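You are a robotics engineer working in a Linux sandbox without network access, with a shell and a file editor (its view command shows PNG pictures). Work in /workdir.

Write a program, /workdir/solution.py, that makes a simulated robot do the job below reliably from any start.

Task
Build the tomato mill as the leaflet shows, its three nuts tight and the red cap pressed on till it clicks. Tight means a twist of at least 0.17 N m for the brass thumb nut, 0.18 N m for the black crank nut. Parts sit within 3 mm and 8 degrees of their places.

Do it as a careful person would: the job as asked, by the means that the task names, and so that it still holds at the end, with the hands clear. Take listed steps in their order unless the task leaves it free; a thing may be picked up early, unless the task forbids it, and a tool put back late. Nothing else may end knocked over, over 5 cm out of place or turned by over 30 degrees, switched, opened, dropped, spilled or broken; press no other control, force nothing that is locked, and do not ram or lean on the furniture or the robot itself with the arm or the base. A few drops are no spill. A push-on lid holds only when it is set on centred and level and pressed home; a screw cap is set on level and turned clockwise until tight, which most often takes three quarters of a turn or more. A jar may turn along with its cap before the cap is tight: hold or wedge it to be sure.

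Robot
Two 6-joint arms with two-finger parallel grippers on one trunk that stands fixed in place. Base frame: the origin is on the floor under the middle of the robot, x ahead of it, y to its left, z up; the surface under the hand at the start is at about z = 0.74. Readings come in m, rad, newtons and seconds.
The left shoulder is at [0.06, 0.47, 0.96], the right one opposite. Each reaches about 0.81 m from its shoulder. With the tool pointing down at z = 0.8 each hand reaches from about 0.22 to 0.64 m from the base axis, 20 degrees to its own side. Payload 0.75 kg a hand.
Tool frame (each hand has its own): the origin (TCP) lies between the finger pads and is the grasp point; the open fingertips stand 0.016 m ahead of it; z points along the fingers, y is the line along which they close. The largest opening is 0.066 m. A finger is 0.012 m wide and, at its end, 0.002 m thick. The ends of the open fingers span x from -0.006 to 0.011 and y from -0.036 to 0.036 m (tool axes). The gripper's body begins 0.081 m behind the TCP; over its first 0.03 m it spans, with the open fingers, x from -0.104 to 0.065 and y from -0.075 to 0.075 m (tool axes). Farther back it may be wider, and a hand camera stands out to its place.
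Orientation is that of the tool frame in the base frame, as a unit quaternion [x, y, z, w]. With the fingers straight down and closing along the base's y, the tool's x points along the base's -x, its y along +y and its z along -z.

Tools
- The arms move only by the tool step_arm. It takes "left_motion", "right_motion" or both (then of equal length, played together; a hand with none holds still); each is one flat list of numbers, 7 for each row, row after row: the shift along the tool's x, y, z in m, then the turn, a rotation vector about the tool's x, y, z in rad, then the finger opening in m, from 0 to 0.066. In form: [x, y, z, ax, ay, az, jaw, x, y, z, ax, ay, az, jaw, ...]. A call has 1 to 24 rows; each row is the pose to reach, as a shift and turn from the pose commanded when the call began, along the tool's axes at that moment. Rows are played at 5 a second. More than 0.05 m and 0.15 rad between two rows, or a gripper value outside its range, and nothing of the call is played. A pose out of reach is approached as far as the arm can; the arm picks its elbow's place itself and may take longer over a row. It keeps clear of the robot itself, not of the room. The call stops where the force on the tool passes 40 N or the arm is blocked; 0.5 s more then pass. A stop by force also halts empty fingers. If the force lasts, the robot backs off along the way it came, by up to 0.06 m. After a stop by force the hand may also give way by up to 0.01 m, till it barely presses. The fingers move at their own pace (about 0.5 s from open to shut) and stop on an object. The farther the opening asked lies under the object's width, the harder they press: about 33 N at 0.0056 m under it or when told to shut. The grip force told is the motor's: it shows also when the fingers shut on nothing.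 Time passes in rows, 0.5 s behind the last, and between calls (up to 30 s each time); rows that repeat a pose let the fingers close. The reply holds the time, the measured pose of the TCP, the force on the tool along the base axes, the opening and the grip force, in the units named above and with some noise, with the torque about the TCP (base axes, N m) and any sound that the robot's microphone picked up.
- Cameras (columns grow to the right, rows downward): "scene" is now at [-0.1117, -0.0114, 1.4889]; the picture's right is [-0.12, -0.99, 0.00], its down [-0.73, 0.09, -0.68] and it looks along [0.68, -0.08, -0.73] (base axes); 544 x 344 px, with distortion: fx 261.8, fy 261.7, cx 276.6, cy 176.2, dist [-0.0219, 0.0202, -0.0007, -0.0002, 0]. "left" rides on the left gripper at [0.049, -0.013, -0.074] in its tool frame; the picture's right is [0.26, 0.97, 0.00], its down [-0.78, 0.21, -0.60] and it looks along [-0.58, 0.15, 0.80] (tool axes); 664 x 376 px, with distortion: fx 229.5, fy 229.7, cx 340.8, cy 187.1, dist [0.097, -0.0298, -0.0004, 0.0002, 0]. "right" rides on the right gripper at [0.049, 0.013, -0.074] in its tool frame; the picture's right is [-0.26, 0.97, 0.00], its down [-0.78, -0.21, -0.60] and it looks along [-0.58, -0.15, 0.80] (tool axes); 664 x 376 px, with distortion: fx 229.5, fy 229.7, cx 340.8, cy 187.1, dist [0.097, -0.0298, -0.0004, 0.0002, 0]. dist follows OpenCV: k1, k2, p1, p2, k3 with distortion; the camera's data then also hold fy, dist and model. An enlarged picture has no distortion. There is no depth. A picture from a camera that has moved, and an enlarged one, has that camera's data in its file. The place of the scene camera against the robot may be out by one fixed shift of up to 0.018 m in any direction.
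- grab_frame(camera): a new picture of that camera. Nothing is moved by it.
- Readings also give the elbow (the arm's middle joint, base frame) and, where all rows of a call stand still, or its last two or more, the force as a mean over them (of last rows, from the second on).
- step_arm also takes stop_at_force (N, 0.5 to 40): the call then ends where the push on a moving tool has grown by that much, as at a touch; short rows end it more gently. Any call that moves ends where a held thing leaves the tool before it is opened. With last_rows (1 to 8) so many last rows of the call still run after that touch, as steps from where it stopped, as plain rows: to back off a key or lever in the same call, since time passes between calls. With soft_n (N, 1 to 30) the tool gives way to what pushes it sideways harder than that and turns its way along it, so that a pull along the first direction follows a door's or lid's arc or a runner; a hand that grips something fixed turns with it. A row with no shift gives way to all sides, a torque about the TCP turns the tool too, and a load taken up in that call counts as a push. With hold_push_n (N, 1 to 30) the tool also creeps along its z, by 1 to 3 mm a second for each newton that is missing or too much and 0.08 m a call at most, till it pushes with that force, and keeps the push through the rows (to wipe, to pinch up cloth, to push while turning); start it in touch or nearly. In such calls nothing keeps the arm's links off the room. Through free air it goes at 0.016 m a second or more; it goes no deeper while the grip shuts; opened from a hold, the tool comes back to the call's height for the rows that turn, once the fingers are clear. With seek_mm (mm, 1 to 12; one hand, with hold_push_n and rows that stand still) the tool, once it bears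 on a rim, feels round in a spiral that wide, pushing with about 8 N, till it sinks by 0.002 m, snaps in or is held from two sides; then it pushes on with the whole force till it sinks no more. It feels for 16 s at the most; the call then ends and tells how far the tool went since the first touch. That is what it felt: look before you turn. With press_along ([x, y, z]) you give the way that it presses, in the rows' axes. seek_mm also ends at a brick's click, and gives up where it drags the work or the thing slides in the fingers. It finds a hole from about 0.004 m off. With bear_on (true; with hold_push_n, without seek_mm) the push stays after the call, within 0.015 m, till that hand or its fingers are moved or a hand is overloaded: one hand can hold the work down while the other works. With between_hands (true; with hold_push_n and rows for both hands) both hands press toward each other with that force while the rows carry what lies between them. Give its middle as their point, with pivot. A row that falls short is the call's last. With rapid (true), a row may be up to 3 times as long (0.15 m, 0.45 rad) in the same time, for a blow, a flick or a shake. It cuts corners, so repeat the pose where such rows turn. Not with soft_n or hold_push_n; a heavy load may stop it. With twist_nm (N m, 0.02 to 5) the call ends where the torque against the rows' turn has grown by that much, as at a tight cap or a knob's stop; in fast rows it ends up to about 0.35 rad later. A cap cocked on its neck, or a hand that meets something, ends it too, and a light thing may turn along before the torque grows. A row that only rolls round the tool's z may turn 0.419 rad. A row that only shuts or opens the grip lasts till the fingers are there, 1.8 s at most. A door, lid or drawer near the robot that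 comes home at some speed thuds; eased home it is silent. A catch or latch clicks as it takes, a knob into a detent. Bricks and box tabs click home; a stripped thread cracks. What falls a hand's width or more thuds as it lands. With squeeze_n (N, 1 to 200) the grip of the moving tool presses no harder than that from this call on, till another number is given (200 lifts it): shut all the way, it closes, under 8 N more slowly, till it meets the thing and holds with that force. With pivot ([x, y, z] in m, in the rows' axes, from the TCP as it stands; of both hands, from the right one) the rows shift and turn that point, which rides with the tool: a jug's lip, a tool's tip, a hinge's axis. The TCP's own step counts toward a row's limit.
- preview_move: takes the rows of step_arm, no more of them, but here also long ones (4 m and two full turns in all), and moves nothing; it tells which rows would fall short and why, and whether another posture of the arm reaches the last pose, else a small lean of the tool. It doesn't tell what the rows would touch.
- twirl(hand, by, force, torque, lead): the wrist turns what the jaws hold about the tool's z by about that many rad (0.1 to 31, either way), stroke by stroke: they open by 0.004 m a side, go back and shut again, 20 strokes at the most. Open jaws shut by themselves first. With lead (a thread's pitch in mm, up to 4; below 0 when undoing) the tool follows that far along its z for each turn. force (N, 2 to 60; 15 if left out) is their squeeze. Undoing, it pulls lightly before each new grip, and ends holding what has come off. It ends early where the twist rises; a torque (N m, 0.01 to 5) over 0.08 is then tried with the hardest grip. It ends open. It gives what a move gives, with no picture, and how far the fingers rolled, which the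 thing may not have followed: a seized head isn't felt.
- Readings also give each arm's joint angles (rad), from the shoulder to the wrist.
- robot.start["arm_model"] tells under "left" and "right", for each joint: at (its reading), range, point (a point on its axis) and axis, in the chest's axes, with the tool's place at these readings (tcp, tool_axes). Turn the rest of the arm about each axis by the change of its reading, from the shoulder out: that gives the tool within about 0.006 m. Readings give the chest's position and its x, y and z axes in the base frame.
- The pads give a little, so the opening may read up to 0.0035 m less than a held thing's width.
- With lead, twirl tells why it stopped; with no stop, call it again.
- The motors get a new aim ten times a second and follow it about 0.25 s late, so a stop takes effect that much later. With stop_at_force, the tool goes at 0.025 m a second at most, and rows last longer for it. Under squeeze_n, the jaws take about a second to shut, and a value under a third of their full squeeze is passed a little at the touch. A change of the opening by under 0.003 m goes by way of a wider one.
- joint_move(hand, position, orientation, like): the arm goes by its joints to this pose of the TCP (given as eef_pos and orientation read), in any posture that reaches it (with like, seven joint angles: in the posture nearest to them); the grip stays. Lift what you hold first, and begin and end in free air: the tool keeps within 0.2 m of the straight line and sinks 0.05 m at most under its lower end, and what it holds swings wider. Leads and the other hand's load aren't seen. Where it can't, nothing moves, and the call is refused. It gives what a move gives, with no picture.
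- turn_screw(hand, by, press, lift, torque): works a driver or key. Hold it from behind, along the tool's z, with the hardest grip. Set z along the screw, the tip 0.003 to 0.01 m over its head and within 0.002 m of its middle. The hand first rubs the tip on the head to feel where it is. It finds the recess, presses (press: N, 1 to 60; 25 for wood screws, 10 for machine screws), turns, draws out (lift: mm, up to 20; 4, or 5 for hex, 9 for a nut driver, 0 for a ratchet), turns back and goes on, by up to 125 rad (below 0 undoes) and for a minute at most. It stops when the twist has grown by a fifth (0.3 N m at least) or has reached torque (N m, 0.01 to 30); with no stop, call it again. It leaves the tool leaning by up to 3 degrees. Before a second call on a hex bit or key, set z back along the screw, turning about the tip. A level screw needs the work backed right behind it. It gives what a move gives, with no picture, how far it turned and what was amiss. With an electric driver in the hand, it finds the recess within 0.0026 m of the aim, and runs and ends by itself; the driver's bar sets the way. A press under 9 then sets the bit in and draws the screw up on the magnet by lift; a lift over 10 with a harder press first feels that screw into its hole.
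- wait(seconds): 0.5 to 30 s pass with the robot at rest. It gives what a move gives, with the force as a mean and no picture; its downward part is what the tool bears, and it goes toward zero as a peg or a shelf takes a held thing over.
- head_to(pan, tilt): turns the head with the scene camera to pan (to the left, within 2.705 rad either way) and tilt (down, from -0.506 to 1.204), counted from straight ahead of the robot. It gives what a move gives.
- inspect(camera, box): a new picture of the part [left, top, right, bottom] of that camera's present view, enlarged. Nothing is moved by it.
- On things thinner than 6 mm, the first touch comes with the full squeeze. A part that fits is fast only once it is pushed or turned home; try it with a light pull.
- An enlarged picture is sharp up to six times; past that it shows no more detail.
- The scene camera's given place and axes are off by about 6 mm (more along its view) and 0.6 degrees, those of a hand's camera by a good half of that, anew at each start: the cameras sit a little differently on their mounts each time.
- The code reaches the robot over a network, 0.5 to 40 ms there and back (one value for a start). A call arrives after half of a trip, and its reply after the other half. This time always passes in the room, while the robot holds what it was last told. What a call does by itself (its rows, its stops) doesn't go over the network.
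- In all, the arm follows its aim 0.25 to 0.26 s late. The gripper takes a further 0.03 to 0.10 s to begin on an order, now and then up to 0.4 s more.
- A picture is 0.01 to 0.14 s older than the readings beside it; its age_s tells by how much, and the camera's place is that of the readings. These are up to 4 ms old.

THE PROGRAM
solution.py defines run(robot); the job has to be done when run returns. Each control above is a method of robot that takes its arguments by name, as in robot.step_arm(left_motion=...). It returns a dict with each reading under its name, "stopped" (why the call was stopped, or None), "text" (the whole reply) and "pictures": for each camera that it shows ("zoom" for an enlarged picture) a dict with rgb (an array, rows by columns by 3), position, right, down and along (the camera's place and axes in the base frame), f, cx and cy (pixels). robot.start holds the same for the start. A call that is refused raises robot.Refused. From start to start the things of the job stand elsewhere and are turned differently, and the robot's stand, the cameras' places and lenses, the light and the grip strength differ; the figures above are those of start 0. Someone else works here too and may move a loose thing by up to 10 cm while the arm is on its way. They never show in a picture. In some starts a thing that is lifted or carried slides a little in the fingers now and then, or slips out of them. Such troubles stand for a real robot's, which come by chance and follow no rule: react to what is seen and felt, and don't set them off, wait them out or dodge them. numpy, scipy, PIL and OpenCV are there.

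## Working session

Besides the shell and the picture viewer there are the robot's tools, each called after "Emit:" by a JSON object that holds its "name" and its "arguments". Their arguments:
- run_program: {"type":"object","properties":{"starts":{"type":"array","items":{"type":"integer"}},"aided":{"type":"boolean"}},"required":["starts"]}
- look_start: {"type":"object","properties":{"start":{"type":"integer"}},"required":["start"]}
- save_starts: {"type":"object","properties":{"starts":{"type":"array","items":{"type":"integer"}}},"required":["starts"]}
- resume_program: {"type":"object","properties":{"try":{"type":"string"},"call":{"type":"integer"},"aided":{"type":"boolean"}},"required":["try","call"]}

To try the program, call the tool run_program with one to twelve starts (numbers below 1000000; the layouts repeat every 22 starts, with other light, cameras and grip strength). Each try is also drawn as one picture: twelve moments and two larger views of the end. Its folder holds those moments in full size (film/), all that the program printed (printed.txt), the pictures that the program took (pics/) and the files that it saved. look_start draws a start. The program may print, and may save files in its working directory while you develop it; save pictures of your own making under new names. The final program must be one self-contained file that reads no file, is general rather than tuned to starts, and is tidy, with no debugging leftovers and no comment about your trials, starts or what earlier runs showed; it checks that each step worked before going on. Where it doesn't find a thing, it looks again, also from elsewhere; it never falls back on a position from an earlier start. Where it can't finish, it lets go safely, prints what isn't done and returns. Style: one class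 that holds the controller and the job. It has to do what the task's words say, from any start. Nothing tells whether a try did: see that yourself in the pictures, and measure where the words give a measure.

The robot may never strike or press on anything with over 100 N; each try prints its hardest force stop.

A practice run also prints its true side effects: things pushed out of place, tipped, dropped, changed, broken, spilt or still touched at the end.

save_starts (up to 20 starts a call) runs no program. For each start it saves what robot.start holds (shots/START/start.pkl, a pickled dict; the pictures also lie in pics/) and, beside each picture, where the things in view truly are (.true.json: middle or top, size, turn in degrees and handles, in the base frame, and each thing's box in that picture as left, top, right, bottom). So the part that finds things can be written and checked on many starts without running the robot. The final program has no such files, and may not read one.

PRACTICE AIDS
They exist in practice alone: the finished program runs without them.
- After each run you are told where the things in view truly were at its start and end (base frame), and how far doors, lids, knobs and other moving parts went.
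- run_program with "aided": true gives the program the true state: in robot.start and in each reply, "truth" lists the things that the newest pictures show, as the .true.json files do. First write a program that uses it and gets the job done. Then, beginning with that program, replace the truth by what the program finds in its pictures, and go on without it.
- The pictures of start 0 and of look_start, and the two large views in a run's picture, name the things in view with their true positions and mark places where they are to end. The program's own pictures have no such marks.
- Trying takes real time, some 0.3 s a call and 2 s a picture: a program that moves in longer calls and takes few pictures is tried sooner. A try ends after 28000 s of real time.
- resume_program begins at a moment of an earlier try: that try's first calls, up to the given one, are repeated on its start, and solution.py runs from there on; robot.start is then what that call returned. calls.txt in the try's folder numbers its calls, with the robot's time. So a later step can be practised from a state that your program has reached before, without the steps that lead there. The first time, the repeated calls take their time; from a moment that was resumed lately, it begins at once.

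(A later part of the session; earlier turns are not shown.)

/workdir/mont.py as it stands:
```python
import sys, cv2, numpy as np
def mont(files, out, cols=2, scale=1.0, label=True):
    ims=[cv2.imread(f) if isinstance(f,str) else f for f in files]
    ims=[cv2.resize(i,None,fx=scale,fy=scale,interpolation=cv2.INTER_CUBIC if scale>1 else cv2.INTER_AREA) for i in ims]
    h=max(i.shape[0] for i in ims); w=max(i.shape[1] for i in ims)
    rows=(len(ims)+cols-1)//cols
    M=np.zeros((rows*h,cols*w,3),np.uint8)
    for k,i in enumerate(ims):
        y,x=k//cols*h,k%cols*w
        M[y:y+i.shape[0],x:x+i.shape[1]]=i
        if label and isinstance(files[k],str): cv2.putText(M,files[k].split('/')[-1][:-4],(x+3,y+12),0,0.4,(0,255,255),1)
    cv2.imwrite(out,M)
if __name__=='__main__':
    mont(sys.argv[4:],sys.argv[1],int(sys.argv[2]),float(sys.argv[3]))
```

```bash
cd /workdir; cat src/j_*.py src/m_*.py
```

```text
    # ------------------------------------------------------------ moving

    def drive_terms(self, hand, q, way, push=np.zeros(3)):
        loads = self.loads(hand, q, push)
        return np.c_[loads, np.ones(6), way * (1 + 0.36 * np.abs(loads))]

    def aim_for(self, hand, q, way, push=np.zeros(3)):
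        """The aim that brings the joints to the readings q: it lies beyond by the sag and the friction."""
        return q + (self.drive_terms(hand, q, way, push) * self.arms[hand].drive).sum(axis=1)

    def send(self, hand, aims, **options):
        """Plays one row for each aim of the joints."""
        arm = self.arms[hand]
        for i in range(0, len(aims), 24):
            back = inv(forward(hand, arm.aim))
            steps = [back @ forward(hand, aim) for aim in aims[i:i + 24]]
            rows = [float(value) for T in steps for value in (*T[:3, 3], *rotvec(T[:3, :3]), arm.jaw)]
            try:
                reply = self.read(self.robot.step_arm(**{hand + '_motion': rows}, **options))
            except self.robot.Refused as refusal:
                raise Trouble('the %s arm refused to move: %s' % (hand, refusal))
            arm.aim = arm.q if reply['stopped'] else aims[i:i + 24][-1]
            if reply['stopped']:
                break
        return reply

    def lead(self, hand, aims, free=False):
        """Goes through aims in rows that are short enough. In free air a flick of the roll frees the wrist at the end."""
        rows = [self.arms[hand].aim]
        for aim in aims + ([aims[-1] - FLICK, aims[-1] + FLICK, aims[-1]] if free else []):
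            step = twist(forward(hand, rows[-1]), forward(hand, aim))
            rows += list(np.linspace(rows[-1], aim, int(max(norm(step[:3]) / 0.046, norm(step[3:]) / 0.14)) + 2)[1:])
        return self.send(hand, rows[1:])

    def play(self, hand, path, free=True):
        """Leads a hand through a list of joint readings."""
        arm = self.arms[hand]
        first, steps = arm.q, np.diff([arm.q] + path, axis=0)
        ways = np.sign(steps) * (np.abs(steps) > 2e-4)
        reply = self.lead(hand, [self.aim_for(hand, q, way) for q, way in zip(path, ways)], free)
        if free and not reply['stopped'] and arm.force[2] < BEARING:
            self.learn_drive(hand, ways[-1], np.abs(arm.q - first) < 4e-4)
        return reply

    def learn_drive(self, hand, way, stuck):
        """Refines the sag and friction of the wrist and of each moved joint from how far they lie short of their aim."""
        arm = self.arms[hand]
        terms, lag = self.drive_terms(hand, arm.q, way), arm.aim - arm.q + way * stuck * ~WRIST * 1.5e-3
        for j in np.flatnonzero(WRIST | (way != 0)):
            doubt = arm.drive_doubt[j] + DRIVE_DRIFT
            gain = doubt @ terms[j] / (terms[j] @ doubt @ terms[j] + DRIVE_NOISE ** 2)
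            arm.drive[j] += gain * np.clip(lag[j] - terms[j] @ arm.drive[j], -0.008, 0.008)
            arm.drive_doubt[j] = doubt - np.outer(gain, terms[j] @ doubt)
        arm.drive[:, 2] = np.clip(arm.drive[:, 2], 0, 0.012)

    def renew_aim(self, hand):
        """Sets the robot's command to the aim again; a touch or a limit may have shifted it unnoticed."""
        aim = self.arms[hand].aim
        T = forward(hand, aim)
        with suppress(self.robot.Refused):
            self.read(self.robot.joint_move(hand=hand, position=T[:3, 3].tolist(), like=np.insert(aim, 2, 0).tolist(),
                                            orientation=Rotation.from_matrix(T[:3, :3]).as_quat().tolist()))

    def in_steps(self, hand, corners, pace):
        """Joint readings along straight joint moves between corners, with the tool at most pace apart."""
        path = []
        for a, b in zip(corners, corners[1:]):
            T = [forward(hand, q) for q in np.linspace(a, b, 4)]
            steps = np.array([twist(A, B) for A, B in zip(T, T[1:])])
            path += list(np.linspace(a, b, int(3 * max(norm(steps[:, :3]).max() / pace,
                                                       norm(steps[:, 3:]).max() / 0.13)) + 2)[1:])
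        return path

    def unhindered(self, hand, reply):
        if reply['stopped']:
            raise Trouble('the %s arm was stopped: %s' % (hand, reply['stopped']))
        return reply

    def run_through(self, hand, path, free=True):
        """Plays a path that should meet nothing."""
        return self.unhindered(hand, self.play(hand, path, free))

    def follow(self, hand, corners):
        self.run_through(hand, self.in_steps(hand, corners, 0.025 if self.arms[hand].held else 0.04), False)
        self.renew_aim(hand)

    def reachable(self, hand, T):
        q = self.joints(hand, T)
        if q is None:
            raise Trouble('the %s arm cannot reach %s' % (hand, T[:3, 3].round(3)))
        return q

    def travel(self, hand, goal):
        """Takes the tool to a pose by a planned way, with the other arm out of the way."""
        self.follow(hand, self.route(hand, self.reachable(hand, goal)))

    def park(self, hand):
        if np.abs(self.arms[hand].q - PARKED).max() > 0.1:
            self.follow(hand, self.route(hand, PARKED))

    def line(self, hand, goal, pace):
        """Joint readings that lead the tool straight to a pose."""
        start = self.tool(hand)
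        way = twist(start, goal)
        count = int(max(norm(way[:3]) / pace, norm(way[3:]) / 0.08)) + 1
        return [self.reachable(hand, nudged(start, way * (i + 1) / count)) for i in range(count)]

    def glide(self, hand, goal, pace=0.01, free=True):
        return self.run_through(hand, self.line(hand, goal, pace), free)

    def loosen(self, hand):
        """Rocks every joint a little, which teaches the controller their friction."""
        for sign in (1, 1, -1, -1, 1, -1):
            self.play(hand, [self.arms[hand].q + sign * 0.012 * np.array([1, 1, -1, 1, 1, 1])])

    def miss(self, hand, goal, points):
        """How far the tool is off a goal, in units of the finest steps, and how the joints change that.

        It is counted at points given in the tool's frame, and as a turn."""
        T = self.tool(hand)
        A = np.vstack([lever(T[:3, 3], p)[:3] / FINE[:3, None] / len(points) ** 0.5 for p in apply(T, points)]
                      + [np.eye(6)[3:] / FINE[3:, None]])
        return A @ twist(T, goal), A @ jacobian(hand, self.arms[hand].q + self.arms[hand].error[:6])

    def correction(self, hand, goal, points):
        """Joint readings nearer to a goal; small errors are left to the wrist, which sticks the least."""
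        miss, J = self.miss(hand, goal, points)
        options = []
        for large in product((0, 1), repeat=3):
            used = J * [*large, 1, 1, 1]
            step = np.linalg.solve(used.T @ used + 400 * np.eye(6), used.T @ miss)
            options.append((norm(miss - used @ step) ** 2 + 2.5 * sum(large), self.arms[hand].q + step))
        return min(options, key=lambda option: option[0])[1]

    def settle(self, hand, goal, slack, points=(PADS,), free=True):
        """Brings the tool to a nearby pose, within slack times the finest steps it can make."""
        for tries in range(7):
            if np.abs(self.miss(hand, goal, points)[0]).max() < slack:
                return
            if free and self.arms[hand].force[2] > BEARING:
                goal = shift(MM * Z) @ goal
            if free and tries == 3:
                self.renew_aim(hand)
            self.run_through(hand, [self.correction(hand, goal, points)], free)

    def steer(self, hand, goals, points, step=np.zeros(6), free=False):
        """The aims of the large joints go on by a step, and the wrist leads the tool through nearby goals."""
        arm, aims = self.arms[hand], []
        last = arm.q
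        for goal in goals:
            miss, J = self.miss(hand, goal, points)
            q = arm.q + step + np.r_[0, 0, 0, np.linalg.solve(J[:, 3:].T @ J[:, 3:] + 400 * np.eye(3), J[:, 3:].T @ miss)]
            aims.append(np.where(WRIST, self.aim_for(hand, q, np.clip((q - last) / 0.002, -1, 1)), arm.aim + step))
            last = q
        self.unhindered(hand, self.lead(hand, aims, free))
        if free:
            self.learn_drive(hand, np.zeros(6), False)

    def relax(self, hand):
        """Takes the push out of an arm."""
        self.play(hand, [self.arms[hand].q], False)
        self.renew_aim(hand)

    def roll(self, hand, to, jaw, pace=0.41, **options):
        """Sets the fingers, then turns only the last joint, clockwise as the angle rises."""
        arm = self.arms[hand]
        arm.jaw, to = jaw, SIDE[hand] * to
        rolls = np.linspace(arm.aim[5], to, int(abs(to - arm.aim[5]) / pace) + 2)
        return self.send(hand, [np.r_[arm.aim[:5], roll] for roll in rolls], **options)

    def set_jaw(self, hand, opening):
        self.arms[hand].jaw = float(np.clip(opening, 0, OPEN))
        return self.send(hand, [self.arms[hand].aim])
    # ------------------------------------------------------------ the job

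    def move_aside(self, part, site):
        """Moves a part to a better place on the table, if there is a way to."""
        _, plan, spot = self.choose_spot(part, site)
        if plan:
            part.visited.append(part.pose[:3, 3])
            self.pick(part, plan.hand, plan.grasp)
            self.put_down(plan.hand, spot, plan.grasp.opening)
        return plan is not None

    def drag_stand(self, site):
        """Pulls the stand some way toward a site by one of its posts."""
        stand = self.parts['stand']
        hand, grasp, by = self.choose_drag(site)
        self.park(OTHER[hand])
        self.take_hold(stand, hand, grasp)
        post = apply(stand.pose @ grasp.pose, PADS)
        moved = self.haul(hand, by)
        self.set_jaw(hand, grasp.opening)
        # The far post stays about where it was.
        lever_arm = 2 * (post - stand.pose[:3, 3])
        turn = wrap(heading(lever_arm + moved) - heading(lever_arm))
        self.lay(stand, nudged(stand.pose, np.r_[moved, 0, 0, turn], post), 8)
        self.withdraw(hand)
        if not self.observe(self.snap(hand), stand):
            raise Astray(stand, 'is not where it was pulled to')

    def handy(self, part, site):
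        plan = self.mounting(part, part.pose, site)
        return plan is not None and plan.cost < 8

    def share_out(self, site):
        """Settles who turns the black nut; the crank will point to the other hand. Gives the site so turned."""
        stand, (one, two) = self.parts['stand'], (part for part in self.parts.values() if part.kind == 'brass')
        self.worker = min(SIDE, key=lambda hand: max(norm((site[:3, 3] - shoulder(hand))[:2]), 0.54)
                          + 0.001 * norm(self.parts['black nut'].pose[:3, 3] - shoulder(hand)))
        if site[1, 0] * SIDE[self.worker] < 0:
            site, stand.pose = site @ spin(np.pi), stand.pose @ spin(np.pi)
        # Each stud gets the brass nut that lies nearer to its side.
        if (one.pose - two.pose)[1, 3] * site[1, 0] < 0:
            one.pose, two.pose, one.slot, two.slot = two.pose, one.pose, two.slot, one.slot
        return site

    def make_room(self, site):
        """Moves aside what lies in the stand's way to a site, or could not be mounted from where it lies."""
        loose = [part for part in self.lying() if part.kind != 'stand']
        for _ in range(3):
            loose = [part for part in loose if self.in_the_way(part, site) or not self.handy(part, site)]
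            for part in sorted(loose, key=lambda part: not self.in_the_way(part, site)):
                if len(part.visited) < 3:
                    self.move_aside(part, site)

    def lay_out(self):
        """Brings the stand within the arms' reach, and each part to where it can be mounted from."""
        stand = self.parts['stand']
        site = self.share_out(self.choose_site())
        for drags in range(10):
            off = max(norm((stand.pose - site) @ [s * STUD * MM, 0, 0, 1]) for s in (1, -1))
            if workability(stand.pose) > 0.002 and off < 0.02 + 0.01 * drags:
                self.make_room(self.share_out(stand.pose))
                stand.mounted = True
                return
            if not drags or any(self.in_the_way(part, site) for part in self.lying() if part is not stand):
                self.make_room(site)
            self.drag_stand(site)
        raise Trouble('the stand does not come within reach')

    def fetch(self, part):
        """Takes a part in a grasp that it can be mounted with, by way of the table if need be."""
        site = self.parts['stand'].pose
        for moves in range(5):
            plan = self.mounting(part, part.pose, site)
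            if plan and (plan.cost < 10 or moves):
                self.pick(part, plan.hand, plan.grasp)
                return plan
            beside = [other for other in self.lying() if not other.mounted and
                      norm(self.middle(other) - self.middle(part)) < KINDS[other.kind].radius + 0.17]
            beside.sort(key=lambda other: norm(self.middle(other) - self.middle(part)))
            if not any(self.move_aside(other, site) for other in beside):
                break
        raise Trouble('there is no way to bring the %s to the mill' % part.name)

    def fit_nut(self, part):
        """Screws on a nut, or goes on with that; against the black one the other hand holds the crank by its pin."""
        crank = self.parts['crank']
        if not part.mounted:
            part.fitter = self.fetch(part).hand
        hand, other = part.fitter, OTHER[part.fitter]
        place = self.seat(part)[:3, 3] + NUT_GRASP * Z
        q = self.reachable(hand, pointing(hand, place))
        hold, rolls = self.choose_hold(hand, q) if part.kind == 'black' else (None, ROLLS[[0, -1]])
        first = pointing(hand, place, roll=SIDE[hand] * (rolls[0] + 0.15))
        if part.mounted:
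            self.park(other)
            self.set_jaw(hand, NUT_OPENING)
            self.travel(hand, backed(first))
            self.observe_mill(self.snap(hand))
            self.glide(hand, self.over_nut(hand, part), 0.005)
        else:
            self.insert(hand, self.approach(hand, spin(heading((inv(self.seat(part)) @ first @ part.in_hand)[:3, 0]))))
        if hold:
            self.take_hold(crank, other, hold)
        holding = self.tool(other)
        if not part.mounted:
            self.start_nut(hand, rolls)
        self.screw(part, hand, rolls)
        if hold:
            self.settle(other, holding, 4, free=False)
            self.set_jaw(other, hold.opening)
            self.withdraw(other)
            self.move_group([crank], np.zeros(6), spread(0.3, 0.3, 0.5, 1, 1.5, 2))
        self.withdraw(hand)

    def mount(self, part):
        """Puts a part into its place and makes sure that it is there."""
        if not self.parts['stand'].mounted:
            self.lay_out()
        if part.kind in ('brass', 'black'):
            self.fit_nut(part)
        else:
            plan = self.fetch(part)
            goal, self.sound = self.approach(plan.hand, plan.turn), ''
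            self.insert(plan.hand, goal)
            if part.kind == 'cap':
                self.press(plan.hand)
            self.release(plan.hand, plan.grasp.opening)
            self.withdraw(plan.hand)
        if not self.sits(part):
            raise Trouble('the %s does not sit in its place' % part.name)
        self.undone.remove(part.name)

    def crank_angle(self):
        return wrap(heading(self.parts['crank'].pose[:3, 0]) - heading(self.parts['stand'].pose[:3, 0]), np.pi)

    def align_crank(self):
        """Turns the crank by its grip till it lies along the bridge again."""
        grip = self.parts['grip']
        for _ in range(5):
            if abs(self.crank_angle()) < 0.06:
                return self.undone.remove('last turn of the crank')
            turn = np.r_[0, 0, 0, 0, 0, np.clip(-self.crank_angle(), -0.35, 0.35)]
            goal = nudged(grip.pose, turn, self.parts['crank'].pose[:3, 3])
            plan = self.transfer(grip, grip.pose, goal, False, self.obstacles(grip))
            if plan is None:
                break
            self.park(OTHER[plan.hand])
            self.take_hold(grip, plan.hand, plan.grasp)
            goal = shift((goal - grip.pose)[:3, 3]) @ self.tool(plan.hand)
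            self.glide(plan.hand, goal, 0.003, False)
            self.settle(plan.hand, goal, 4, free=False)
            self.set_jaw(plan.hand, plan.grasp.opening)
            self.move_group(self.groups()[1][0], turn, CRANK_TURN / 10)
            self.withdraw(plan.hand)
            self.observe_mill(self.snap(plan.hand))
        raise Trouble('the crank does not come to lie along the bridge')

    def back_off(self, hand):
        """Brings a hand into free air; what it still carries goes back onto the table."""
        arm = self.arms[hand]
        part = arm.held
        if np.abs(arm.q - PARKED).max() < 0.1:
            return
        self.relax(hand)
        if part and arm.opening > 0.001:
            if norm((part.pose - self.seat(part))[:2, 3]) < 0.02 and self.parts[SEATS[part.name].support].mounted:
                rise = SEATS[part.name].clear * MM - self.height(part)
                self.glide(hand, shift(max(rise, 0) * Z) @ self.tool(hand), 0.005)
            self.park(OTHER[hand])
            self.put_down(hand, self.choose_rest(hand), arm.opening + 0.018)
        else:
            if part:
                part.hand, part.pose, arm.held = None, None, None
            self.set_jaw(hand, arm.opening + 0.015 * (arm.jaw == 0))
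            if self.clearance(hand, [arm.q], arm.opening, self.obstacles())[0] < 0.03:
                self.withdraw(hand)

    def persist(self, step, *args):
        """Does a step; after a trouble the hands get clear, what is lost is found, and the step begins anew."""
        astray = None
        for attempt in range(7):
            try:
                if attempt:
                    for hand in sorted(SIDE, key=lambda hand: bool(self.arms[hand].held)):
                        self.back_off(hand)
                for part in self.parts.values():
                    if part.pose is None or part is astray:
                        self.regain(part)
                return step(*args)
            except Trouble as trouble:
                print('Trouble:', trouble)
                astray, last = getattr(trouble, 'part', None), trouble
        raise last

    def build(self):
        self.survey()
        self.persist(self.lay_out)
        for name in SEATS:
            self.persist(self.mount, self.parts[name])
        self.persist(self.align_crank)

    def leave(self):
        """Gets both hands empty and clear of the work."""
        for hand in sorted(SIDE, key=lambda hand: bool(self.arms[hand].held)):
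            with suppress(Trouble):
                self.back_off(hand)
                self.park(hand)


def run(robot):
    builder = MillBuilder(robot)
    try:
        builder.build()
    except Trouble as trouble:
        print('Giving up:', trouble)
    builder.leave()
    print('Not done: ' + ', '.join(builder.undone) if builder.undone else 'The mill is built.')
```

```bash
cd /workdir; cat src/k_*.py; cat dev/wrap.py; cat dev/full.py; cat dev/smoke.py
```

```text
    # ------------------------------------------------------------ taking and placing

    def take_hold(self, part, hand, grasp):
        """Closes a hand on a part, looking at it on the way."""
        arm = self.arms[hand]
        self.set_jaw(hand, grasp.opening)
        self.travel(hand, backed(part.pose @ grasp.pose))
        expected = part.pose
        if not self.observe(self.close_up(hand, part, 0.025), part, [0] + [TABLE_SLIP] * (not part.mounted)):
            raise Astray(part, 'is not where it was')
        if norm(twist(expected, part.pose)[:3]) > 0.008:
            raise Trouble('the %s lies a little elsewhere' % part.name)
        self.observe_all(self.snap(hand))
        self.glide(hand, backed(part.pose @ grasp.pose, 0.02))
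        if not self.look_at(hand, part):
            raise Astray(part, 'is not where it was')
        self.settle(hand, backed(part.pose @ grasp.pose, 0.012), 4)
        self.glide(hand, part.pose @ grasp.pose, 0.004)
        self.settle(hand, part.pose @ grasp.pose, 2.5)
        self.set_jaw(hand, 0)
        if not grasp.width - 0.005 < arm.opening < grasp.width + 0.004:
            raise Astray(part, 'is not between the fingers')

    def pick(self, part, hand, grasp):
        """Takes a part and lifts it."""
        arm = self.arms[hand]
        self.park(OTHER[hand])
        self.take_hold(part, hand, grasp)
        # Closing centres the part between the pads and turns a flat one along them.
        part.source = part.pose
        seen, planned = inv(self.tool(hand)) @ part.pose, inv(grasp.pose)
        move = twist(planned @ shift(apply(grasp.pose, PADS)), seen @ shift(apply(grasp.pose, PADS)))
        part.hand, part.in_hand, part.mounted = hand, nudged(planned, move * [1, 0, 1, 0, 1, 0], PADS), False
        arm.held = part
        self.forget(part.slot, HELD_DOUBTS[0])
        self.glide(hand, shift(LIFT * Z) @ self.tool(hand), 0.006)
        self.look_at_held(hand)

    def haul(self, hand, by):
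        """Slides what the hand has hold of over the table, bearing some of its weight; gives the way it has come."""
        arm, start, width = self.arms[hand], self.tool(hand), self.arms[hand].opening
        come, pull = np.zeros(3), 4.0
        for _ in range(30):
            way = unit(by - come)
            q = self.joints(hand, shift(come + 0.008 * way) @ start)
            if q is None or (by - come) @ unit(by) < 0.005 or pull > 24 or arm.opening < width - 0.003:
                break
            aim = self.aim_for(hand, q, np.sign(q - arm.q), pull * way + min(6 + 0.5 * pull, 14) * Z)
            aim[0] = np.clip(aim[0], arm.q[0] - WAIST_LEAD, arm.q[0] + WAIST_LEAD)
            self.lead(hand, list(np.linspace(arm.aim, aim, 3)[1:]))
            last, come = come, (self.tool(hand) - start)[:3, 3] * [1, 1, 0]
            pull += np.interp((come - last) @ way, (0.003, 0.008, 0.02), (2, 0, -2))
        self.relax(hand)
        return (self.tool(hand) - start)[:3, 3] * [1, 1, 0]

    def let_go(self, hand, opening):
        arm = self.arms[hand]
        arm.held.hand, arm.held = None, None
        self.set_jaw(hand, opening)

    def withdraw(self, hand):
        self.glide(hand, backed(self.tool(hand)), 0.007)

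    def look_at_held(self, hand):
        """Measures how the part sits in the fingers; gives the picture."""
        part = self.arms[hand].held
        picture = self.close_up(hand, part)
        if not self.observe(picture, part, HELD_DOUBTS):
            raise Trouble('the %s does not show in the fingers' % part.name)
        return picture

    def over(self, hand, target, height):
        """The tool's pose that holds its part at a height above a target."""
        return target @ shift(height * Z) @ inv(self.arms[hand].held.in_hand)

    def put_down(self, hand, target, opening):
        """Stands the held part on the table."""
        part = self.arms[hand].held
        self.travel(hand, self.over(hand, target, LIFT))
        self.look_at_held(hand)
        self.glide(hand, self.over(hand, target, 0.003), 0.006)
        self.glide(hand, self.over(hand, target, -0.0025), 0.002, free=False)
        self.let_go(hand, opening)
        self.lay(part, part.pose, 2)
        self.withdraw(hand)
        if not self.look_at(hand, part):
            raise Astray(part, 'did not stay where it was put')

    def seat(self, part):
        """The pose in which a part belongs in the mill."""
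        seat = SEATS[part.name]
        support = self.parts[seat.support].pose
        if seat.support == 'crank':
            return support @ shift(np.array(seat.place) * MM)
        yaw, along = heading(support[:3, 0]), heading(self.parts['stand'].pose[:3, 0])
        yaw = {'rotor': along, 'crank': along + wrap(yaw - along, np.pi / 2)}.get(part.kind, yaw)
        return pose(rot_z(yaw), support[:3, 3] + rot_z(yaw) @ np.array(seat.place) * MM)

    def look_at_seat(self, hand):
        """Measures the held part and the mill beneath it, from its own hand and from the other one."""
        part, other = self.arms[hand].held, OTHER[hand]
        self.observe_mill(self.look_at_held(hand))
        picture = self.close_up(other, part, 0.02)
        self.observe_mill(picture)
        self.observe(picture, part, [0] + HELD_DOUBTS[1:2])

    def height(self, part):
        """How far the highest of a part's mating points is above its place."""
        points = np.array(SEATS[part.name].points) * MM
        return (apply(part.pose, points) - points)[:, 2].max() - self.seat(part)[2, 3]

    def mating(self, part):
        """A held part's mating points in the tool's frame."""
        return apply(part.in_hand, np.array(SEATS[part.name].points) * MM)

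    def offset(self, hand, goal):
        """How far the worst of the held part's mating points lies to the side of its way in."""
        points = self.mating(self.arms[hand].held)
        return norm((apply(goal(0), points) - apply(self.tool(hand), points))[:, :2]).max()

    def approach(self, hand, turn):
        """Carries the held part over the mill and posts the other hand's camera; gives its goal by height."""
        part, other, stand = self.arms[hand].held, OTHER[hand], self.parts['stand']

        def goal(height, aside=np.zeros(3), yaw=0.0):
            return self.over(hand, shift(aside) @ self.seat(part) @ turn @ spin(yaw), height)

        self.travel(hand, goal(SEATS[part.name].clear * MM))
        self.set_jaw(other, OPEN)
        self.follow(other, self.route(other, self.choose_lookout(other, part)))
        views = self.snap(hand), self.snap(other, apply(stand.pose, 0.11 * Z), 0.13)
        if not any([self.observe_mill(picture) for picture in views]):
            raise Astray(stand, 'is not where it was')
        self.look_at_seat(hand)
        return goal

    def hover(self, hand, goal):
        """Brings the held part just over its seat, looks once more, and sets the shoulder going downward."""
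        arm = self.arms[hand]
        height = (SEATS[arm.held.name].entry + 7) * MM
        self.glide(hand, goal(height), 0.005)
        self.look_at_seat(hand)
        self.settle(hand, goal(height), 2.5, self.mating(arm.held))
        level = (arm.held.pose - self.seat(arm.held))[2, 3]
        for _ in range(2):
            self.steer(hand, [goal(level)], self.mating(arm.held), 0.004 * np.eye(6)[1], True)

    def feel_round(self, hand, goal, radius):
        """Lets the held part circle and turn a little on what it bears on."""
        part = self.arms[hand].held
        level, turn = (part.pose - self.seat(part))[2, 3], {'hopper': 6, 'bridge': 6, 'crank': 30}.get(part.kind, 0)
        sizes = radius * np.r_[np.linspace(0.3, 1, 12), 1, 1, 1, 0.7, 0.3, 0]
        self.steer(hand, [goal(level, size * rot_z(0.85 * i)[0], turn * size * np.sin(1.3 * i))
                          for i, size in enumerate(sizes)], self.mating(part))

    def sink(self, hand, goal):
        """Lowers the held part till it bears, and feels round as long as that is short of its place."""
        arm = self.arms[hand]
        part, seat, free = arm.held, SEATS[arm.held.name], arm.force[2]
        aimed, felt_at, felt, waited = (part.pose - self.seat(part))[2, 3], np.inf, 0, 0
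        while True:
            level, points = (part.pose - self.seat(part))[2, 3], self.mating(part)
            bearing = arm.force[2] - free > TOUCH and level - aimed > 0.003 or level - aimed > LEAD
            felt = felt if felt_at - level < 0.0015 else 0
            if level < -0.003 or bearing and (level < seat.floor * MM or felt == 3):
                return
            if bearing:
                felt_at, felt = level, felt + 1
                self.feel_round(hand, goal, (1.1 + felt) * MM)
                continue
            wait = -0.5 < level / MM - seat.entry < 3.5 and self.offset(hand, goal) > 0.6 * MM and waited < 5
            J = jacobian(hand, arm.q + arm.error[:6])
            if level / MM > seat.entry - 3:
                # The shoulder alone lowers the part almost straight, whenever it breaks free.
                drop = 0 if wait else 1.5 * MM
                step = np.eye(6)[1] * -drop / (lever(self.tool(hand)[:3, 3], part.pose[:3, 3]) @ J)[2, 1]
            else:
                drop = 3 * MM if level / MM > seat.floor + 2 else 2 * MM
                step = np.linalg.solve(J, -drop * np.eye(6)[2])
            aimed, waited = aimed - drop, waited + wait
            self.steer(hand, [goal(level)], points, step, level / MM > seat.entry + 0.5)

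    def insert(self, hand, goal):
        """Lowers the held part into its place, till the cameras see it there."""
        part = self.arms[hand].held
        for _ in range(4):
            self.hover(hand, goal)
            for _ in range(2):
                self.sink(hand, goal)
                self.jostle()
                self.look_at_seat(hand)
                if self.height(part) < (SEATS[part.name].floor + 0.5) * MM:
                    return
                self.relax(hand)
                if self.height(part) > (SEATS[part.name].entry - 3) * MM or self.offset(hand, goal) > 0.003:
                    break
        raise Trouble('the %s does not go into its place' % part.name)

    def release(self, hand, opening, height=0.0):
        """Lets go of a part that has gone into its place, or onto its thread at some height."""
        part = self.arms[hand].held
        self.relax(hand)
        self.let_go(hand, opening)
        seat = self.seat(part)
        part.pose, part.mounted = seat @ shift(height * Z) @ spin(heading(part.pose[:3, 0]) - heading(seat[:3, 0])), True
        self.tie(part, self.parts[SEATS[part.name].support], spread(0.7, 0.7, 1, 0.5, 0.5, 1))

    def sits(self, part):
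        """Whether both hands' cameras show a part in its place."""
        seen = []
        for hand in SIDE:
            picture = self.close_up(hand, part, 0.02)
            self.observe_mill(picture)
            seen.append(self.observe(picture, part, [0, spread(2, 2, 4, 3, 3, 5)]))
        if not any(seen):
            raise Astray(part, 'does not show in its place')
        off = twist(self.seat(part), part.pose)
        return norm(off[:2]) < 0.003 and self.height(part) < 0.003 and angle(part.pose[:3, 2], Z) < 0.12

    def over_nut(self, hand, part):
        """The tool's pose round a nut, pointing straight down and rolled as it is."""
        R = self.tool(hand)[:3, :3]
        return pose(rot(np.cross(R[:, 2], -Z)) @ R, part.pose[:3, 3] + NUT_GRASP * Z)

    def start_nut(self, hand, rolls):
        """Gives the held nut its first turn under a light push and lets go of it on its thread."""
        part = self.arms[hand].held
        self.roll(hand, rolls[1], 0, twist_nm=0.15)
        self.jostle()
        self.look_at_seat(hand)
        if self.height(part) > SEATS[part.name].floor * MM:
            raise Trouble('the %s does not take its thread' % part.name)
        self.release(hand, NUT_OPENING, self.height(part))

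    def tighten(self, hand, limit):
        """Turns a nut in small steps, till it bears the twist wanted or the fingers begin to roll off it.

        Gives the greatest twist that it has borne."""
        arm = self.arms[hand]
        roll, borne = SIDE[hand] * arm.aim[5] + 0.1, 0.0
        self.roll(hand, roll, NUT_OPENING)
        friction = arm.twist
        self.roll(hand, roll, 0)
        start, width = self.tool(hand), arm.opening
        for roll in np.arange(roll + 0.12, limit + 0.12, 0.12)[:16]:
            self.unhindered(hand, self.roll(hand, roll, 0))
            borne = max(borne, arm.twist - friction)
            if borne > TIGHT or norm((self.tool(hand) - start)[:2, 3]) > 0.003 or arm.opening < width - 0.0015:
                break
        return borne

    def screw(self, part, hand, rolls):
        """Runs a nut down its thread in strokes between two rolls, and tightens it."""
        arm, snug, borne = self.arms[hand], self.height(part) < 0, [0.0]
        for _ in range(int(80 / np.ptp(rolls)) + 6):
            self.roll(hand, rolls[0], NUT_OPENING)
            picture = self.close_up(hand, part)
            self.track(picture, *self.groups()[0])
            if not self.observe(picture, part, [spread(0.2, 0.2, 0.4, 0.2, 0.2, 0), spread(2, 2, 2, 1, 1, 0)]):
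                raise Astray(part, 'does not show on its thread')
            self.settle(hand, self.over_nut(hand, part), 2.5)
            start = SIDE[hand] * arm.q[5]
            if snug:
                borne.append(self.tighten(hand, rolls[1]))
                snug = borne[-1] > 0.07
            else:
                pace = 0.41 if self.height(part) > 0.0018 else 0.2
                if self.roll(hand, rolls[1], 0, pace, twist_nm=0.08)['stopped']:
                    self.relax(hand)
                    snug = True
            part.pose = shift(-Z * PITCH * (SIDE[hand] * arm.q[5] - start) / (2 * np.pi)) @ part.pose
            # Fingers that roll off early still prove the twist, if they have reached it twice.
            if borne[-1] > TIGHT or sorted(borne)[-2:][0] > 0.8 * TIGHT:
                self.set_jaw(hand, NUT_OPENING)
                self.jostle()
                return
        raise Trouble('the %s does not get tight' % part.name)

    def press(self, hand):
        """Pushes the held cap down harder and harder till it snaps on."""
        arm = self.arms[hand]
        q, free, way = arm.q, arm.force[2], np.sign(-jacobian(hand, arm.q)[2].round(1))
        for push in range(6, 45, 3):
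            if self.sound == 'snap' or arm.force[2] - free > 25:
                break
            self.unhindered(hand, self.send(hand, [self.aim_for(hand, q, way, -push * Z)]))
        self.jostle()
        if self.sound != 'snap':
            raise Trouble('the cap does not click')

"""Development wrapper: traces, overlays, checkpoints."""
import sys,pickle,time,functools,traceback,os,glob
sys.path.insert(0,'/workdir/dev')
from data import *
class Proxy:
    def __init__(s,robot,n=0): s.r=robot; s.n=n; s.start=robot.start; s.Refused=robot.Refused; s.clock=0; s.last=None; s.truth={}; s.heard=None
    def __getattr__(s,name):
        f=getattr(s.r,name)
        def call(**k):
            s.n+=1; r=f(**k); s.last=r; s.clock=r.get('clock',s.clock)
            if r.get('truth'): s.truth=r['truth']
            if s.heard: s.heard(name,k,r)
            return r
        return call
def fmt(x):
    if isinstance(x,SimpleNamespace): return getattr(x,'name',getattr(x,'camera','ns'))
    if isinstance(x,np.ndarray): return str((x[:3,3]*1000).round(1)) if x.shape==(4,4) else str(x.round(3)) if x.size<8 else 'arr'
    if isinstance(x,Grasp): return 'G(tilt %.2f)'%x.tilt
    if isinstance(x,Transfer): return 'T(%.1f %s %s)'%(x.cost,x.hand,fmt(x.grasp))
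    if isinstance(x,float): return '%.4f'%x
    if callable(x) or isinstance(x,(list,tuple)): return '.'
    return str(x)
def mmdeg(x): return np.r_[x[:3]*1000,np.degrees(x[3:])].round(1)
TRACED='survey lay_out move_aside drag_stand fetch mount pick put_down approach insert regain screw start_nut press back_off align_crank'.split()
SAVED='survey lay_out fetch mount'.split()
class Dev(MillBuilder):
    overlays=True; verbose=True
    def setup(s):
        s.trace=[]; s.out=open('log.txt','a'); s.depth=0; s.quiet=False; s.robot.heard=s.heard; os.makedirs('ov',exist_ok=True)
    def renew_aim(s,hand):
        n=s.robot.n; q=s.arms[hand].q; last=s.robot.last; super().renew_aim(hand); d=(s.arms[hand].q-q)*1000
        if s.robot.last is last: s.log('SYNC refused')
        elif np.abs(d).max()>12: s.log('sync',d.round())
    def heard(s,name,k,r):
        if name=='inspect': return
        extra=[l for l in r['text'].split('\n') if l and not l.startswith(('left','right','chest','head','clock','truth','stops so'))]
        if r.get('stopped') or extra: s.log('!',' / '.join(extra)[:300],[a for a in r if not a.startswith(('left','right','chest','head','clock','truth','stop','text','pictures'))])
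        s.trace.append((s.robot.n,{a:b for a,b in k.items() if 'motion' not in a},{h:s.arms[h].aim for h in SIDE},{a:b for a,b in r.items() if a not in('text','pictures','truth')}))
    def log(s,*a): print('%4d %6.1f'%(s.robot.n,s.robot.clock),'  '*s.depth+' '.join(str(x) for x in a),file=s.out,flush=True)
    def save(s,label,**extra):
        d={k:v for k,v in vars(s).items() if k not in('robot','out','lenses','pending','trace')}
        d['lenses']={c:{k:v for k,v in L.items()} for c,L in s.lenses.items()}
        pickle.dump((d,extra),open('ck_%04d_%s.pkl'%(s.robot.n,label.replace(' ','_')),'wb'))
    def flush(s):
        p=getattr(s,'pending',None); s.pending=None
        if p and s.overlays and not s.quiet and p.tried:
            s.placed(p); im=cv2.resize(p.rgb[:,:,::-1],None,fx=1.5,fy=1.5,interpolation=cv2.INTER_CUBIC)
            for part,ok in p.tried:
                if part.pose is not None: draw(p,[(part.shape,part.pose)],s.screens_for(p,part),scale=1.5,im=im,pixels=6,colour=((0,255,255) if part.hand else (255,255,0)) if ok else (0,0,255))
            cv2.imwrite('ov/%04d_%s.jpg'%(p.n,p.camera),im,[cv2.IMWRITE_JPEG_QUALITY,88])
            s.log('see',p.camera[0],'; '.join(p.notes))
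    def snap(s,*a):
        s.flush(); p=super().snap(*a); p.tried=[]; p.notes=[]; p.n=s.robot.n; s.pending=p; return p
    def read(s,reply):
        s.flush(); return super().read(reply)
    def absorb(s,H,prior,found):
        s.found=found; super().absorb(H,prior,found)
    def observe(s,picture,part,*a):
        s.found=None; old=mill.match; got=[]
        def spy(*a,**k): got.append(old(*a,**k)); return got[-1]
        mill.match=spy
        try: r=super().observe(picture,part,*a)
        finally: mill.match=old
        if got and not s.quiet:
            f=s.found or max(got,key=lambda g:g.share); picture.tried.append((part,r)); mv=mmdeg(f.move)
            picture.notes.append('%s%s%s %.2f/%d %s'%('' if r else 'NO ',part.kind,'*%d'%[g is f for g in got].index(True) if len(got)>1 else '',f.share,f.count,' '.join('%g'%v for v in mv) if np.abs(mv).max()>0.75 else ''))
        return r
    def settle(s,hand,goal,slack,points=(PADS,),free=True):
        n=s.robot.n; r=super().settle(hand,goal,slack,points,free); T=s.tool(hand)
        s.log('settle',s.robot.n-n,mmdeg(np.r_[np.mean(apply(T,points)-apply(goal,points),axis=0),twist(goal,T)[3:]])); return r
    def survey(s):
        s.quiet=True; super().survey(); s.quiet=False
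    def offs(s,p):
        T=p.pose; G=s.seat(p); return 'off %s tilt %.1f yaw %.1f'%(((T-G)[:3,3]*1000).round(1),np.degrees(angle(T[:3,2],Z)),np.degrees(wrap(heading(T[:3,0])-heading(G[:3,0]),np.pi/2)))
    def sits(s,p):
        r=super().sits(p); s.flush(); s.log('SITS' if r else 'NOT SITS',p.name,s.offs(p)); return r
    def roll(s,hand,to,jaw,*a,**k):
        q=s.arms[hand].q[5]; r=super().roll(hand,to,jaw,*a,**k); A=s.arms[hand]
        if getattr(s,'tight',None) is not None: s.tight.append('%.2f|%.1f|%.1f'%(A.twist,A.opening*1000,norm((s.tool(hand)-s.tight0)[:2,3])*1000))
        elif jaw==0: s.log('roll %.2f'%(SIDE[hand]*(A.q[5]-q)),k,'twist %.2f'%A.twist,s.state(hand),[s.offs(p) for p in s.parts.values() if p.kind in('brass','black') and p.mounted and norm((p.pose-s.tool(hand))[:3,3])<0.04])
        return r
    def tighten(s,hand,limit):
        s.tight=[]; s.tight0=s.tool(hand)
        try: r=super().tighten(hand,limit)
        finally: s.log('TIGHTEN',' '.join(s.tight)); s.tight=None
        s.log('borne %.2f'%r); return r
    def haul(s,hand,by):
        s.hauling=[s.tool(hand)]; r=super().haul(hand,by); s.log('HAUL',hand,(by*1000).round(),' '.join(s.hauling[1:])); s.hauling=None; return r
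    def move_group(s,parts,move,doubt):
        if np.any(move): s.log('GROUP',parts[0].name,mmdeg(move))
        super().move_group(parts,move,doubt)
    def send(s,hand,aims,**k):
        r=super().send(hand,aims,**k)
        A=s.arms[hand]
        if getattr(s,'pressing',0): s.log(s.state(hand))
        if getattr(s,'hauling',0): s.hauling.append('%.0f,%.0f,%.0f|%.0f|%.0f,%.0f'%(*((s.tool(hand)-s.hauling[0])[:3,3]*1000),(A.aim-A.q)[0]*1000,norm(A.force[:2]),A.force[2]))
        return r
    def press(s,hand):
        s.pressing=1
        try: return super().press(hand)
        finally: s.pressing=0
    def state(s,hand):
        a=s.arms[hand]; t=''
        if a.held and a.held.name in SEATS and s.parts[SEATS[a.held.name].support].mounted: t=s.offs(a.held)
        return t+' F %s w %.1f'%(a.force.round(1),a.opening*1000)
    def steer(s,hand,goals,points,step=np.zeros(6),free=False):
        r=super().steer(hand,goals,points,step,free); p=s.arms[hand].held
        if p: T=p.pose; G=s.seat(p); s.trail=getattr(s,'trail',[])+['%s%.1f,%.1f,%.1f|%.0f'%('W' if len(goals)>1 else 'v' if step.any() else '',*((T-G)[:3,3]*1000),s.arms[hand].force[2])]
        return r
    def sink(s,hand,*a,**k):
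        s.trail=['sink '+s.state(hand)+' ::']
        try: super().sink(hand,*a,**k)
        finally: s.log(' '.join(s.trail),'::',s.state(hand))
    def look_at_seat(s,hand):
        super().look_at_seat(hand); s.flush(); s.log('seen',s.state(hand))
    def finish(s):
        s.flush(); pickle.dump(s.trace,open('trace.pkl','wb')); s.log('END cpu %.0f'%time.process_time())
def traced(name):
    f=getattr(Dev,name,None)
    if f is None: return
    def g(s,*a,**k):
        s.flush(); s.log(name,*[fmt(x) for x in a if name not in('sink','feel_round') or isinstance(x,float)]); s.depth+=1; t=time.process_time()
        try: r=f(s,*a,**k)
        except Trouble as e:
            if not getattr(e,'told',0): s.log('TROUBLE',type(e).__name__,e); e.told=1
            raise
        finally: s.flush(); s.depth-=1
        if r is not None and not isinstance(r,np.ndarray): s.log('->',fmt(r))
        if name in SAVED: s._pic=None; s.save(name+''.join('_'+x.name for x in a if isinstance(x,SimpleNamespace)),result=r if isinstance(r,Transfer) else None,args=[x for x in a if isinstance(x,(str,np.ndarray))])
        return r
    setattr(Dev,name,g)
for n in TRACED: traced(n)
def begin(robot,ck=None):
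    if ck:
        f=glob.glob('/workdir/runs/'+ck+'*')[-1]; d,extra=pickle.load(open(f,'rb')); m=Dev.__new__(Dev); vars(m).update(d); m.robot=Proxy(robot,int(f.split('ck_')[1][:4])); m.extra=extra
        for p in m.parts.values(): p.shape=SHAPES[p.kind]; vars(p).setdefault('hand',None)
    else: m=Dev(Proxy(robot))
    m.setup(); return m
import sys; sys.path.insert(0,'/workdir/dev')
from wrap import *
def run(robot):
    m=begin(robot)
    try: m.build()
    except Exception as e: m.log(traceback.format_exc()); print(repr(e))
    try: m.leave()
    except Exception as e: m.log(traceback.format_exc()); print(repr(e))
    print('undone',m.undone)
    m.finish()
"""Kinematic mock: catches code errors. usage: smoke.py RUN"""
import sys,os; sys.path.insert(0,'/workdir/dev')
from wrap import *
run=sys.argv[1]; os.makedirs('/tmp/smoke',exist_ok=True); os.chdir('/tmp/smoke'); os.system('rm -rf /tmp/smoke/*')
class Fake:
    class Refused(Exception): pass
    start=None
    def __init__(s): s.t=0; s.turned={}; s.hold={h:None for h in SIDE}
    def reply(s,stopped=None,**k):
        r=dict(text='',stopped=stopped,clock=s.t,**k)
        for h in SIDE:
            T=forward(h,s.q[h]); r.update({h+'_joint angles':np.insert(s.q[h],2,0),h+'_orientation':Rotation.from_matrix(T[:3,:3]).as_quat(),h+'_eef_pos':T[:3,3],h+'_opening':s.w[h],h+'_contact_force':s.F[h],h+'_ft_torque':-T[:3,2]*s.tw[h]})
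        return r
    def go(s,h,aim,jaw):
        m=s.m; a=m.arms[h]; s.cmd[h]=aim; q=aim-(m.aim_for(h,aim,np.zeros(6))-aim); s.F[h]=np.zeros(3); out={}
        p=a.held
        if p and p.name in SEATS and m.parts[SEATS[p.name].support].mounted:
            T=m.tool(h,q)@p.in_hand; d=(T-m.seat(p))[:3,3]-(0.007*Z if p.kind in('brass','black') else 0)
            if norm(d[:2])<0.01 and d[2]<0:
                q=m.joints(h,shift(-d[2]*Z)@m.tool(h,q)); s.F[h]=-d[2]*1500*Z
                if p.kind=='cap' and d[2]<-0.004: out['heard']='snap'
        s.tw[h]=0
        if jaw==0:
            s.w[h]=s.width
            for n in m.parts.values():
                if n.kind in('brass','black') and n.mounted and norm((n.pose-m.tool(h,q))[:3,3])<0.03:
                    s.w[h]=0.025; s.turned[n.name]=s.turned.get(n.name,0)+SIDE[h]*(q[5]-s.q[h][5]); s.tw[h]=min(max(0,s.turned[n.name]-44),0.4)
        else: s.w[h]=jaw
        s.q[h]=q; return out
    def step_arm(s,left_motion=None,right_motion=None,twist_nm=None):
        h='left' if left_motion else 'right'; rows=np.array(left_motion or right_motion).reshape(-1,7); assert len(rows)<=24
        T0=forward(h,s.cmd[h]); last=np.eye(4); out={}
        for r in rows:
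            T=pose(rot(r[3:6]),r[:3]); d=twist(np.eye(4),inv(last)@T); last=T; assert 0<=r[6]<=0.066
            assert norm(d[:3])<0.05 and (norm(d[3:])<0.15 or norm(d[3:5])<1e-3 and abs(d[5])<0.419),d
            aim=inverse(h,T0@T); aim[5]=s.cmd[h][5]+wrap(aim[5]-s.cmd[h][5]); out.update(s.go(h,aim,r[6])); s.t+=0.2
            if twist_nm and s.tw[h]>twist_nm: return s.reply('twist')
        s.t+=0.5; return s.reply(**out)
    def joint_move(s,hand,position,orientation,like): s.go(hand,np.delete(like,2),s.m.arms[hand].jaw); return s.reply()
    def head_to(s,**k): return s.reply()
class M(Dev):
    overlays=False
    def snap(s,camera,*a): return SimpleNamespace(camera=camera)
    def flush(s): pass
    def save(s,*a,**k): pass
    def observe(s,*a): return True
    def track(s,*a): pass
    def take_hold(s,part,hand,grasp): F.width=grasp.width; return super().take_hold(part,hand,grasp)
F=Fake(); d,_=pickle.load(open(glob.glob('/workdir/runs/%s/ck_*_survey.pkl'%run)[0],'rb')); m=M.__new__(M); vars(m).update(d); m.robot=Proxy(F); m.setup(); F.m=m
for p in m.parts.values(): p.shape=SHAPES[p.kind]
exec(open('/workdir/dev/smoke_patch.py').read())
F.q={h:a.q for h,a in m.arms.items()}; F.cmd={h:a.aim for h,a in m.arms.items()}; F.w={h:OPEN for h in SIDE}; F.F={h:np.zeros(3) for h in SIDE}; F.tw={h:0 for h in SIDE}
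for a in m.arms.values(): a.drive[:,2]=0; a.drive_doubt*=0
M.survey=lambda s:None; M.learn_drive=lambda *a:None
m.build(); m.leave(); print(m.undone,m.robot.n,F.t,time.process_time())
```

```bash
cd /workdir; grep -l "left the tool" runs/*/log.txt; grep -h "left the tool" runs/*/log.txt | cut -c1-200; for d in runs/02[3-8]*; do echo $d $(grep -c "pick " $d/log.txt) $(grep -c "\*[12] " $d/log.txt); done; cat lg; cat dev/smoke_patch.py; cat dev/ed.py; cat dev/data.py
```

```text
runs/022_start18/log.txt
runs/022_start3/log.txt
runs/022_start6/log.txt
runs/028_start23/log.txt
runs/028_start34/log.txt
 643  856.3       ! right joints allow a turn about the tool's z of: [2.967, -3.142] / stopped in row 8 (right hand): the held thing left the tool; the commanded pose is now the measured one ["right j
 643  856.3       TROUBLE Trouble the right arm was stopped: stopped in row 8 (right hand): the held thing left the tool; the commanded pose is now the measured one
 686  878.1       ! left joints allow a turn about the tool's z of: [2.967, -2.967] / stopped in row 7 (left hand): the held thing left the tool; the commanded pose is now the measured one ["left join
 686  878.1       TROUBLE Trouble the left arm was stopped: stopped in row 7 (left hand): the held thing left the tool; the commanded pose is now the measured one
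 789 1085.0     ! right joints allow a turn about the tool's z of: [3.316, -2.618] / stops so far: 3 / stopped in row 8 (right hand): the held thing left the tool; the commanded pose is now the measur
 827 1130.0       ! right joints allow a turn about the tool's z of: [3.142, -2.967] / stops so far: 3 / stopped in row 8 (right hand): the held thing left the tool; the commanded pose is now the meas
 827 1130.0       TROUBLE Trouble the right arm was stopped: stopped in row 8 (right hand): the held thing left the tool; the commanded pose is now the measured one
 650  926.4       ! stopped in row 9 (right hand): the held thing left the tool; the commanded pose is now the measured one []
 650  926.4       TROUBLE Trouble the right arm was stopped: stopped in row 9 (right hand): the held thing left the tool; the commanded pose is now the measured one
  82  124.7       ! stopped in row 8 (right hand): the held thing left the tool; the commanded pose is now the measured one []
  82  124.7       TROUBLE Trouble the right arm was stopped: stopped in row 8 (right hand): the held thing left the tool; the commanded pose is now the measured one
runs/023_start1 4 6
runs/023_start12 7 10
runs/023_start6 12 8
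runs/024_start12 2 2
runs/024_start16 2 4
runs/024_start18 1 0
runs/024_start5 2 3
runs/025_start0 0 0
runs/026_start0 0 0
runs/027_start22 4 3
runs/027_start23 4 7
runs/027_start27 5 4
runs/027_start28 8 5
runs/027_start34 5 1
runs/027_start38 4 2
runs/028_start22 15 40
runs/028_start23 16 41
runs/028_start27 14 24
runs/028_start28 17 39
runs/028_start34 11 12
runs/028_start38 13 15
#!/bin/bash
# lg RUN [from] [to]
cat /workdir/runs/$1/log.txt | sed -E 's/(left|right) joints allow a turn about the tool.s z of: \[[^]]*\]( \/ )?//g; s/stops so far: [0-9]+( \/ )?//; s/ \["(left|right) joints allow.*//; s/ \[.stops so far.\]//' | grep -v '! *$' | awk -v a=${2:-0} -v b=${3:-99999} '$1>=a && $1<=b {$2=""; print}' | cut -c1-${W:-900}
def edit(p,*pairs):
    p='/workdir/src/'+p if '/' not in p else p
    s=open(p).read()
    for a,b in zip(pairs[::2],pairs[1::2]):
        assert s.count(a)==1,(p,s.count(a),a)
        s=s.replace(a,b)
    open(p,'w').write(s)
def between(p,a,b,new):
    """replace from the start of a up to (not including) b; b=None: to the end"""
    p='/workdir/src/'+p if '/' not in p else p
    s=open(p).read(); i=s.index(a); j=len(s) if b is None else s.index(b,i+1)
    open(p,'w').write(s[:i]+new+s[j:])
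import sys,pickle,json,glob; sys.path.insert(0,'/workdir/dev'); sys.path.insert(0,'/workdir')
from mill import *
import mill
from mont import mont
np.set_printoptions(linewidth=220,suppress=True,precision=2)
NAMES={'tomato mill stand':'stand','sauce bowl':'bowl','mill hopper':'hopper','sieve disc':'sieve','mill rotor':'rotor','mill bridge':'bridge','mill crank':'crank','wooden grip':'grip','brass thumb nut':'brass','black crank nut':'black','red grip cap':'cap'}
def truth_parts(things):
    out=[]
    for t in things:
        if t['name'] in NAMES:
            n=NAMES[t['name']]; T=pose(rot_z(np.radians(t['yaw'])),[*t['centre'][:2],0.74])
            if n=='crank': T=T@shift([-0.0275,0,0])
            out.append((n,T))
    return out
def survey(s):
    D=pickle.load(open(f'/workdir/runs/011_start{s}/survey.pkl','rb')); P=[]
    for d in D['pics']:
        p=make_picture(d['rgb'],d['f'],d['centre'],d['eye']); vars(p).update(d); p.screens=[]; P.append(p)
    return P,truth_parts(D['truth']),D
STARTS=[1,2,4,6,7,8,9,11,12,13,14,15]
def draw(pic,bodies,screens=(),scale=2,crop=None,pixels=4,colour=(255,255,0),im=None):
    if im is None: im=cv2.resize(pic.rgb[:,:,::-1],None,fx=scale,fy=scale,interpolation=cv2.INTER_CUBIC)
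    if not bodies: return im
    P,uv,n=outline(pic,bodies,screens,pixels)
    for p in (uv+0.5)*scale-0.5: cv2.circle(im,tuple(np.round(p*16).astype(int).tolist()),10,colour,-1,cv2.LINE_AA,4)
    if crop and len(uv):
        a=np.maximum((uv.min(0)-crop)*scale,0).astype(int); b=((uv.max(0)+crop)*scale).astype(int); im=im[a[1]:b[1],a[0]:b[0]]
    return im
def fitsize(im,w,h):
    k=min(w/im.shape[1],h/im.shape[0]); return cv2.resize(im,None,fx=k,fy=k,interpolation=cv2.INTER_AREA if k<1 else cv2.INTER_CUBIC)
```

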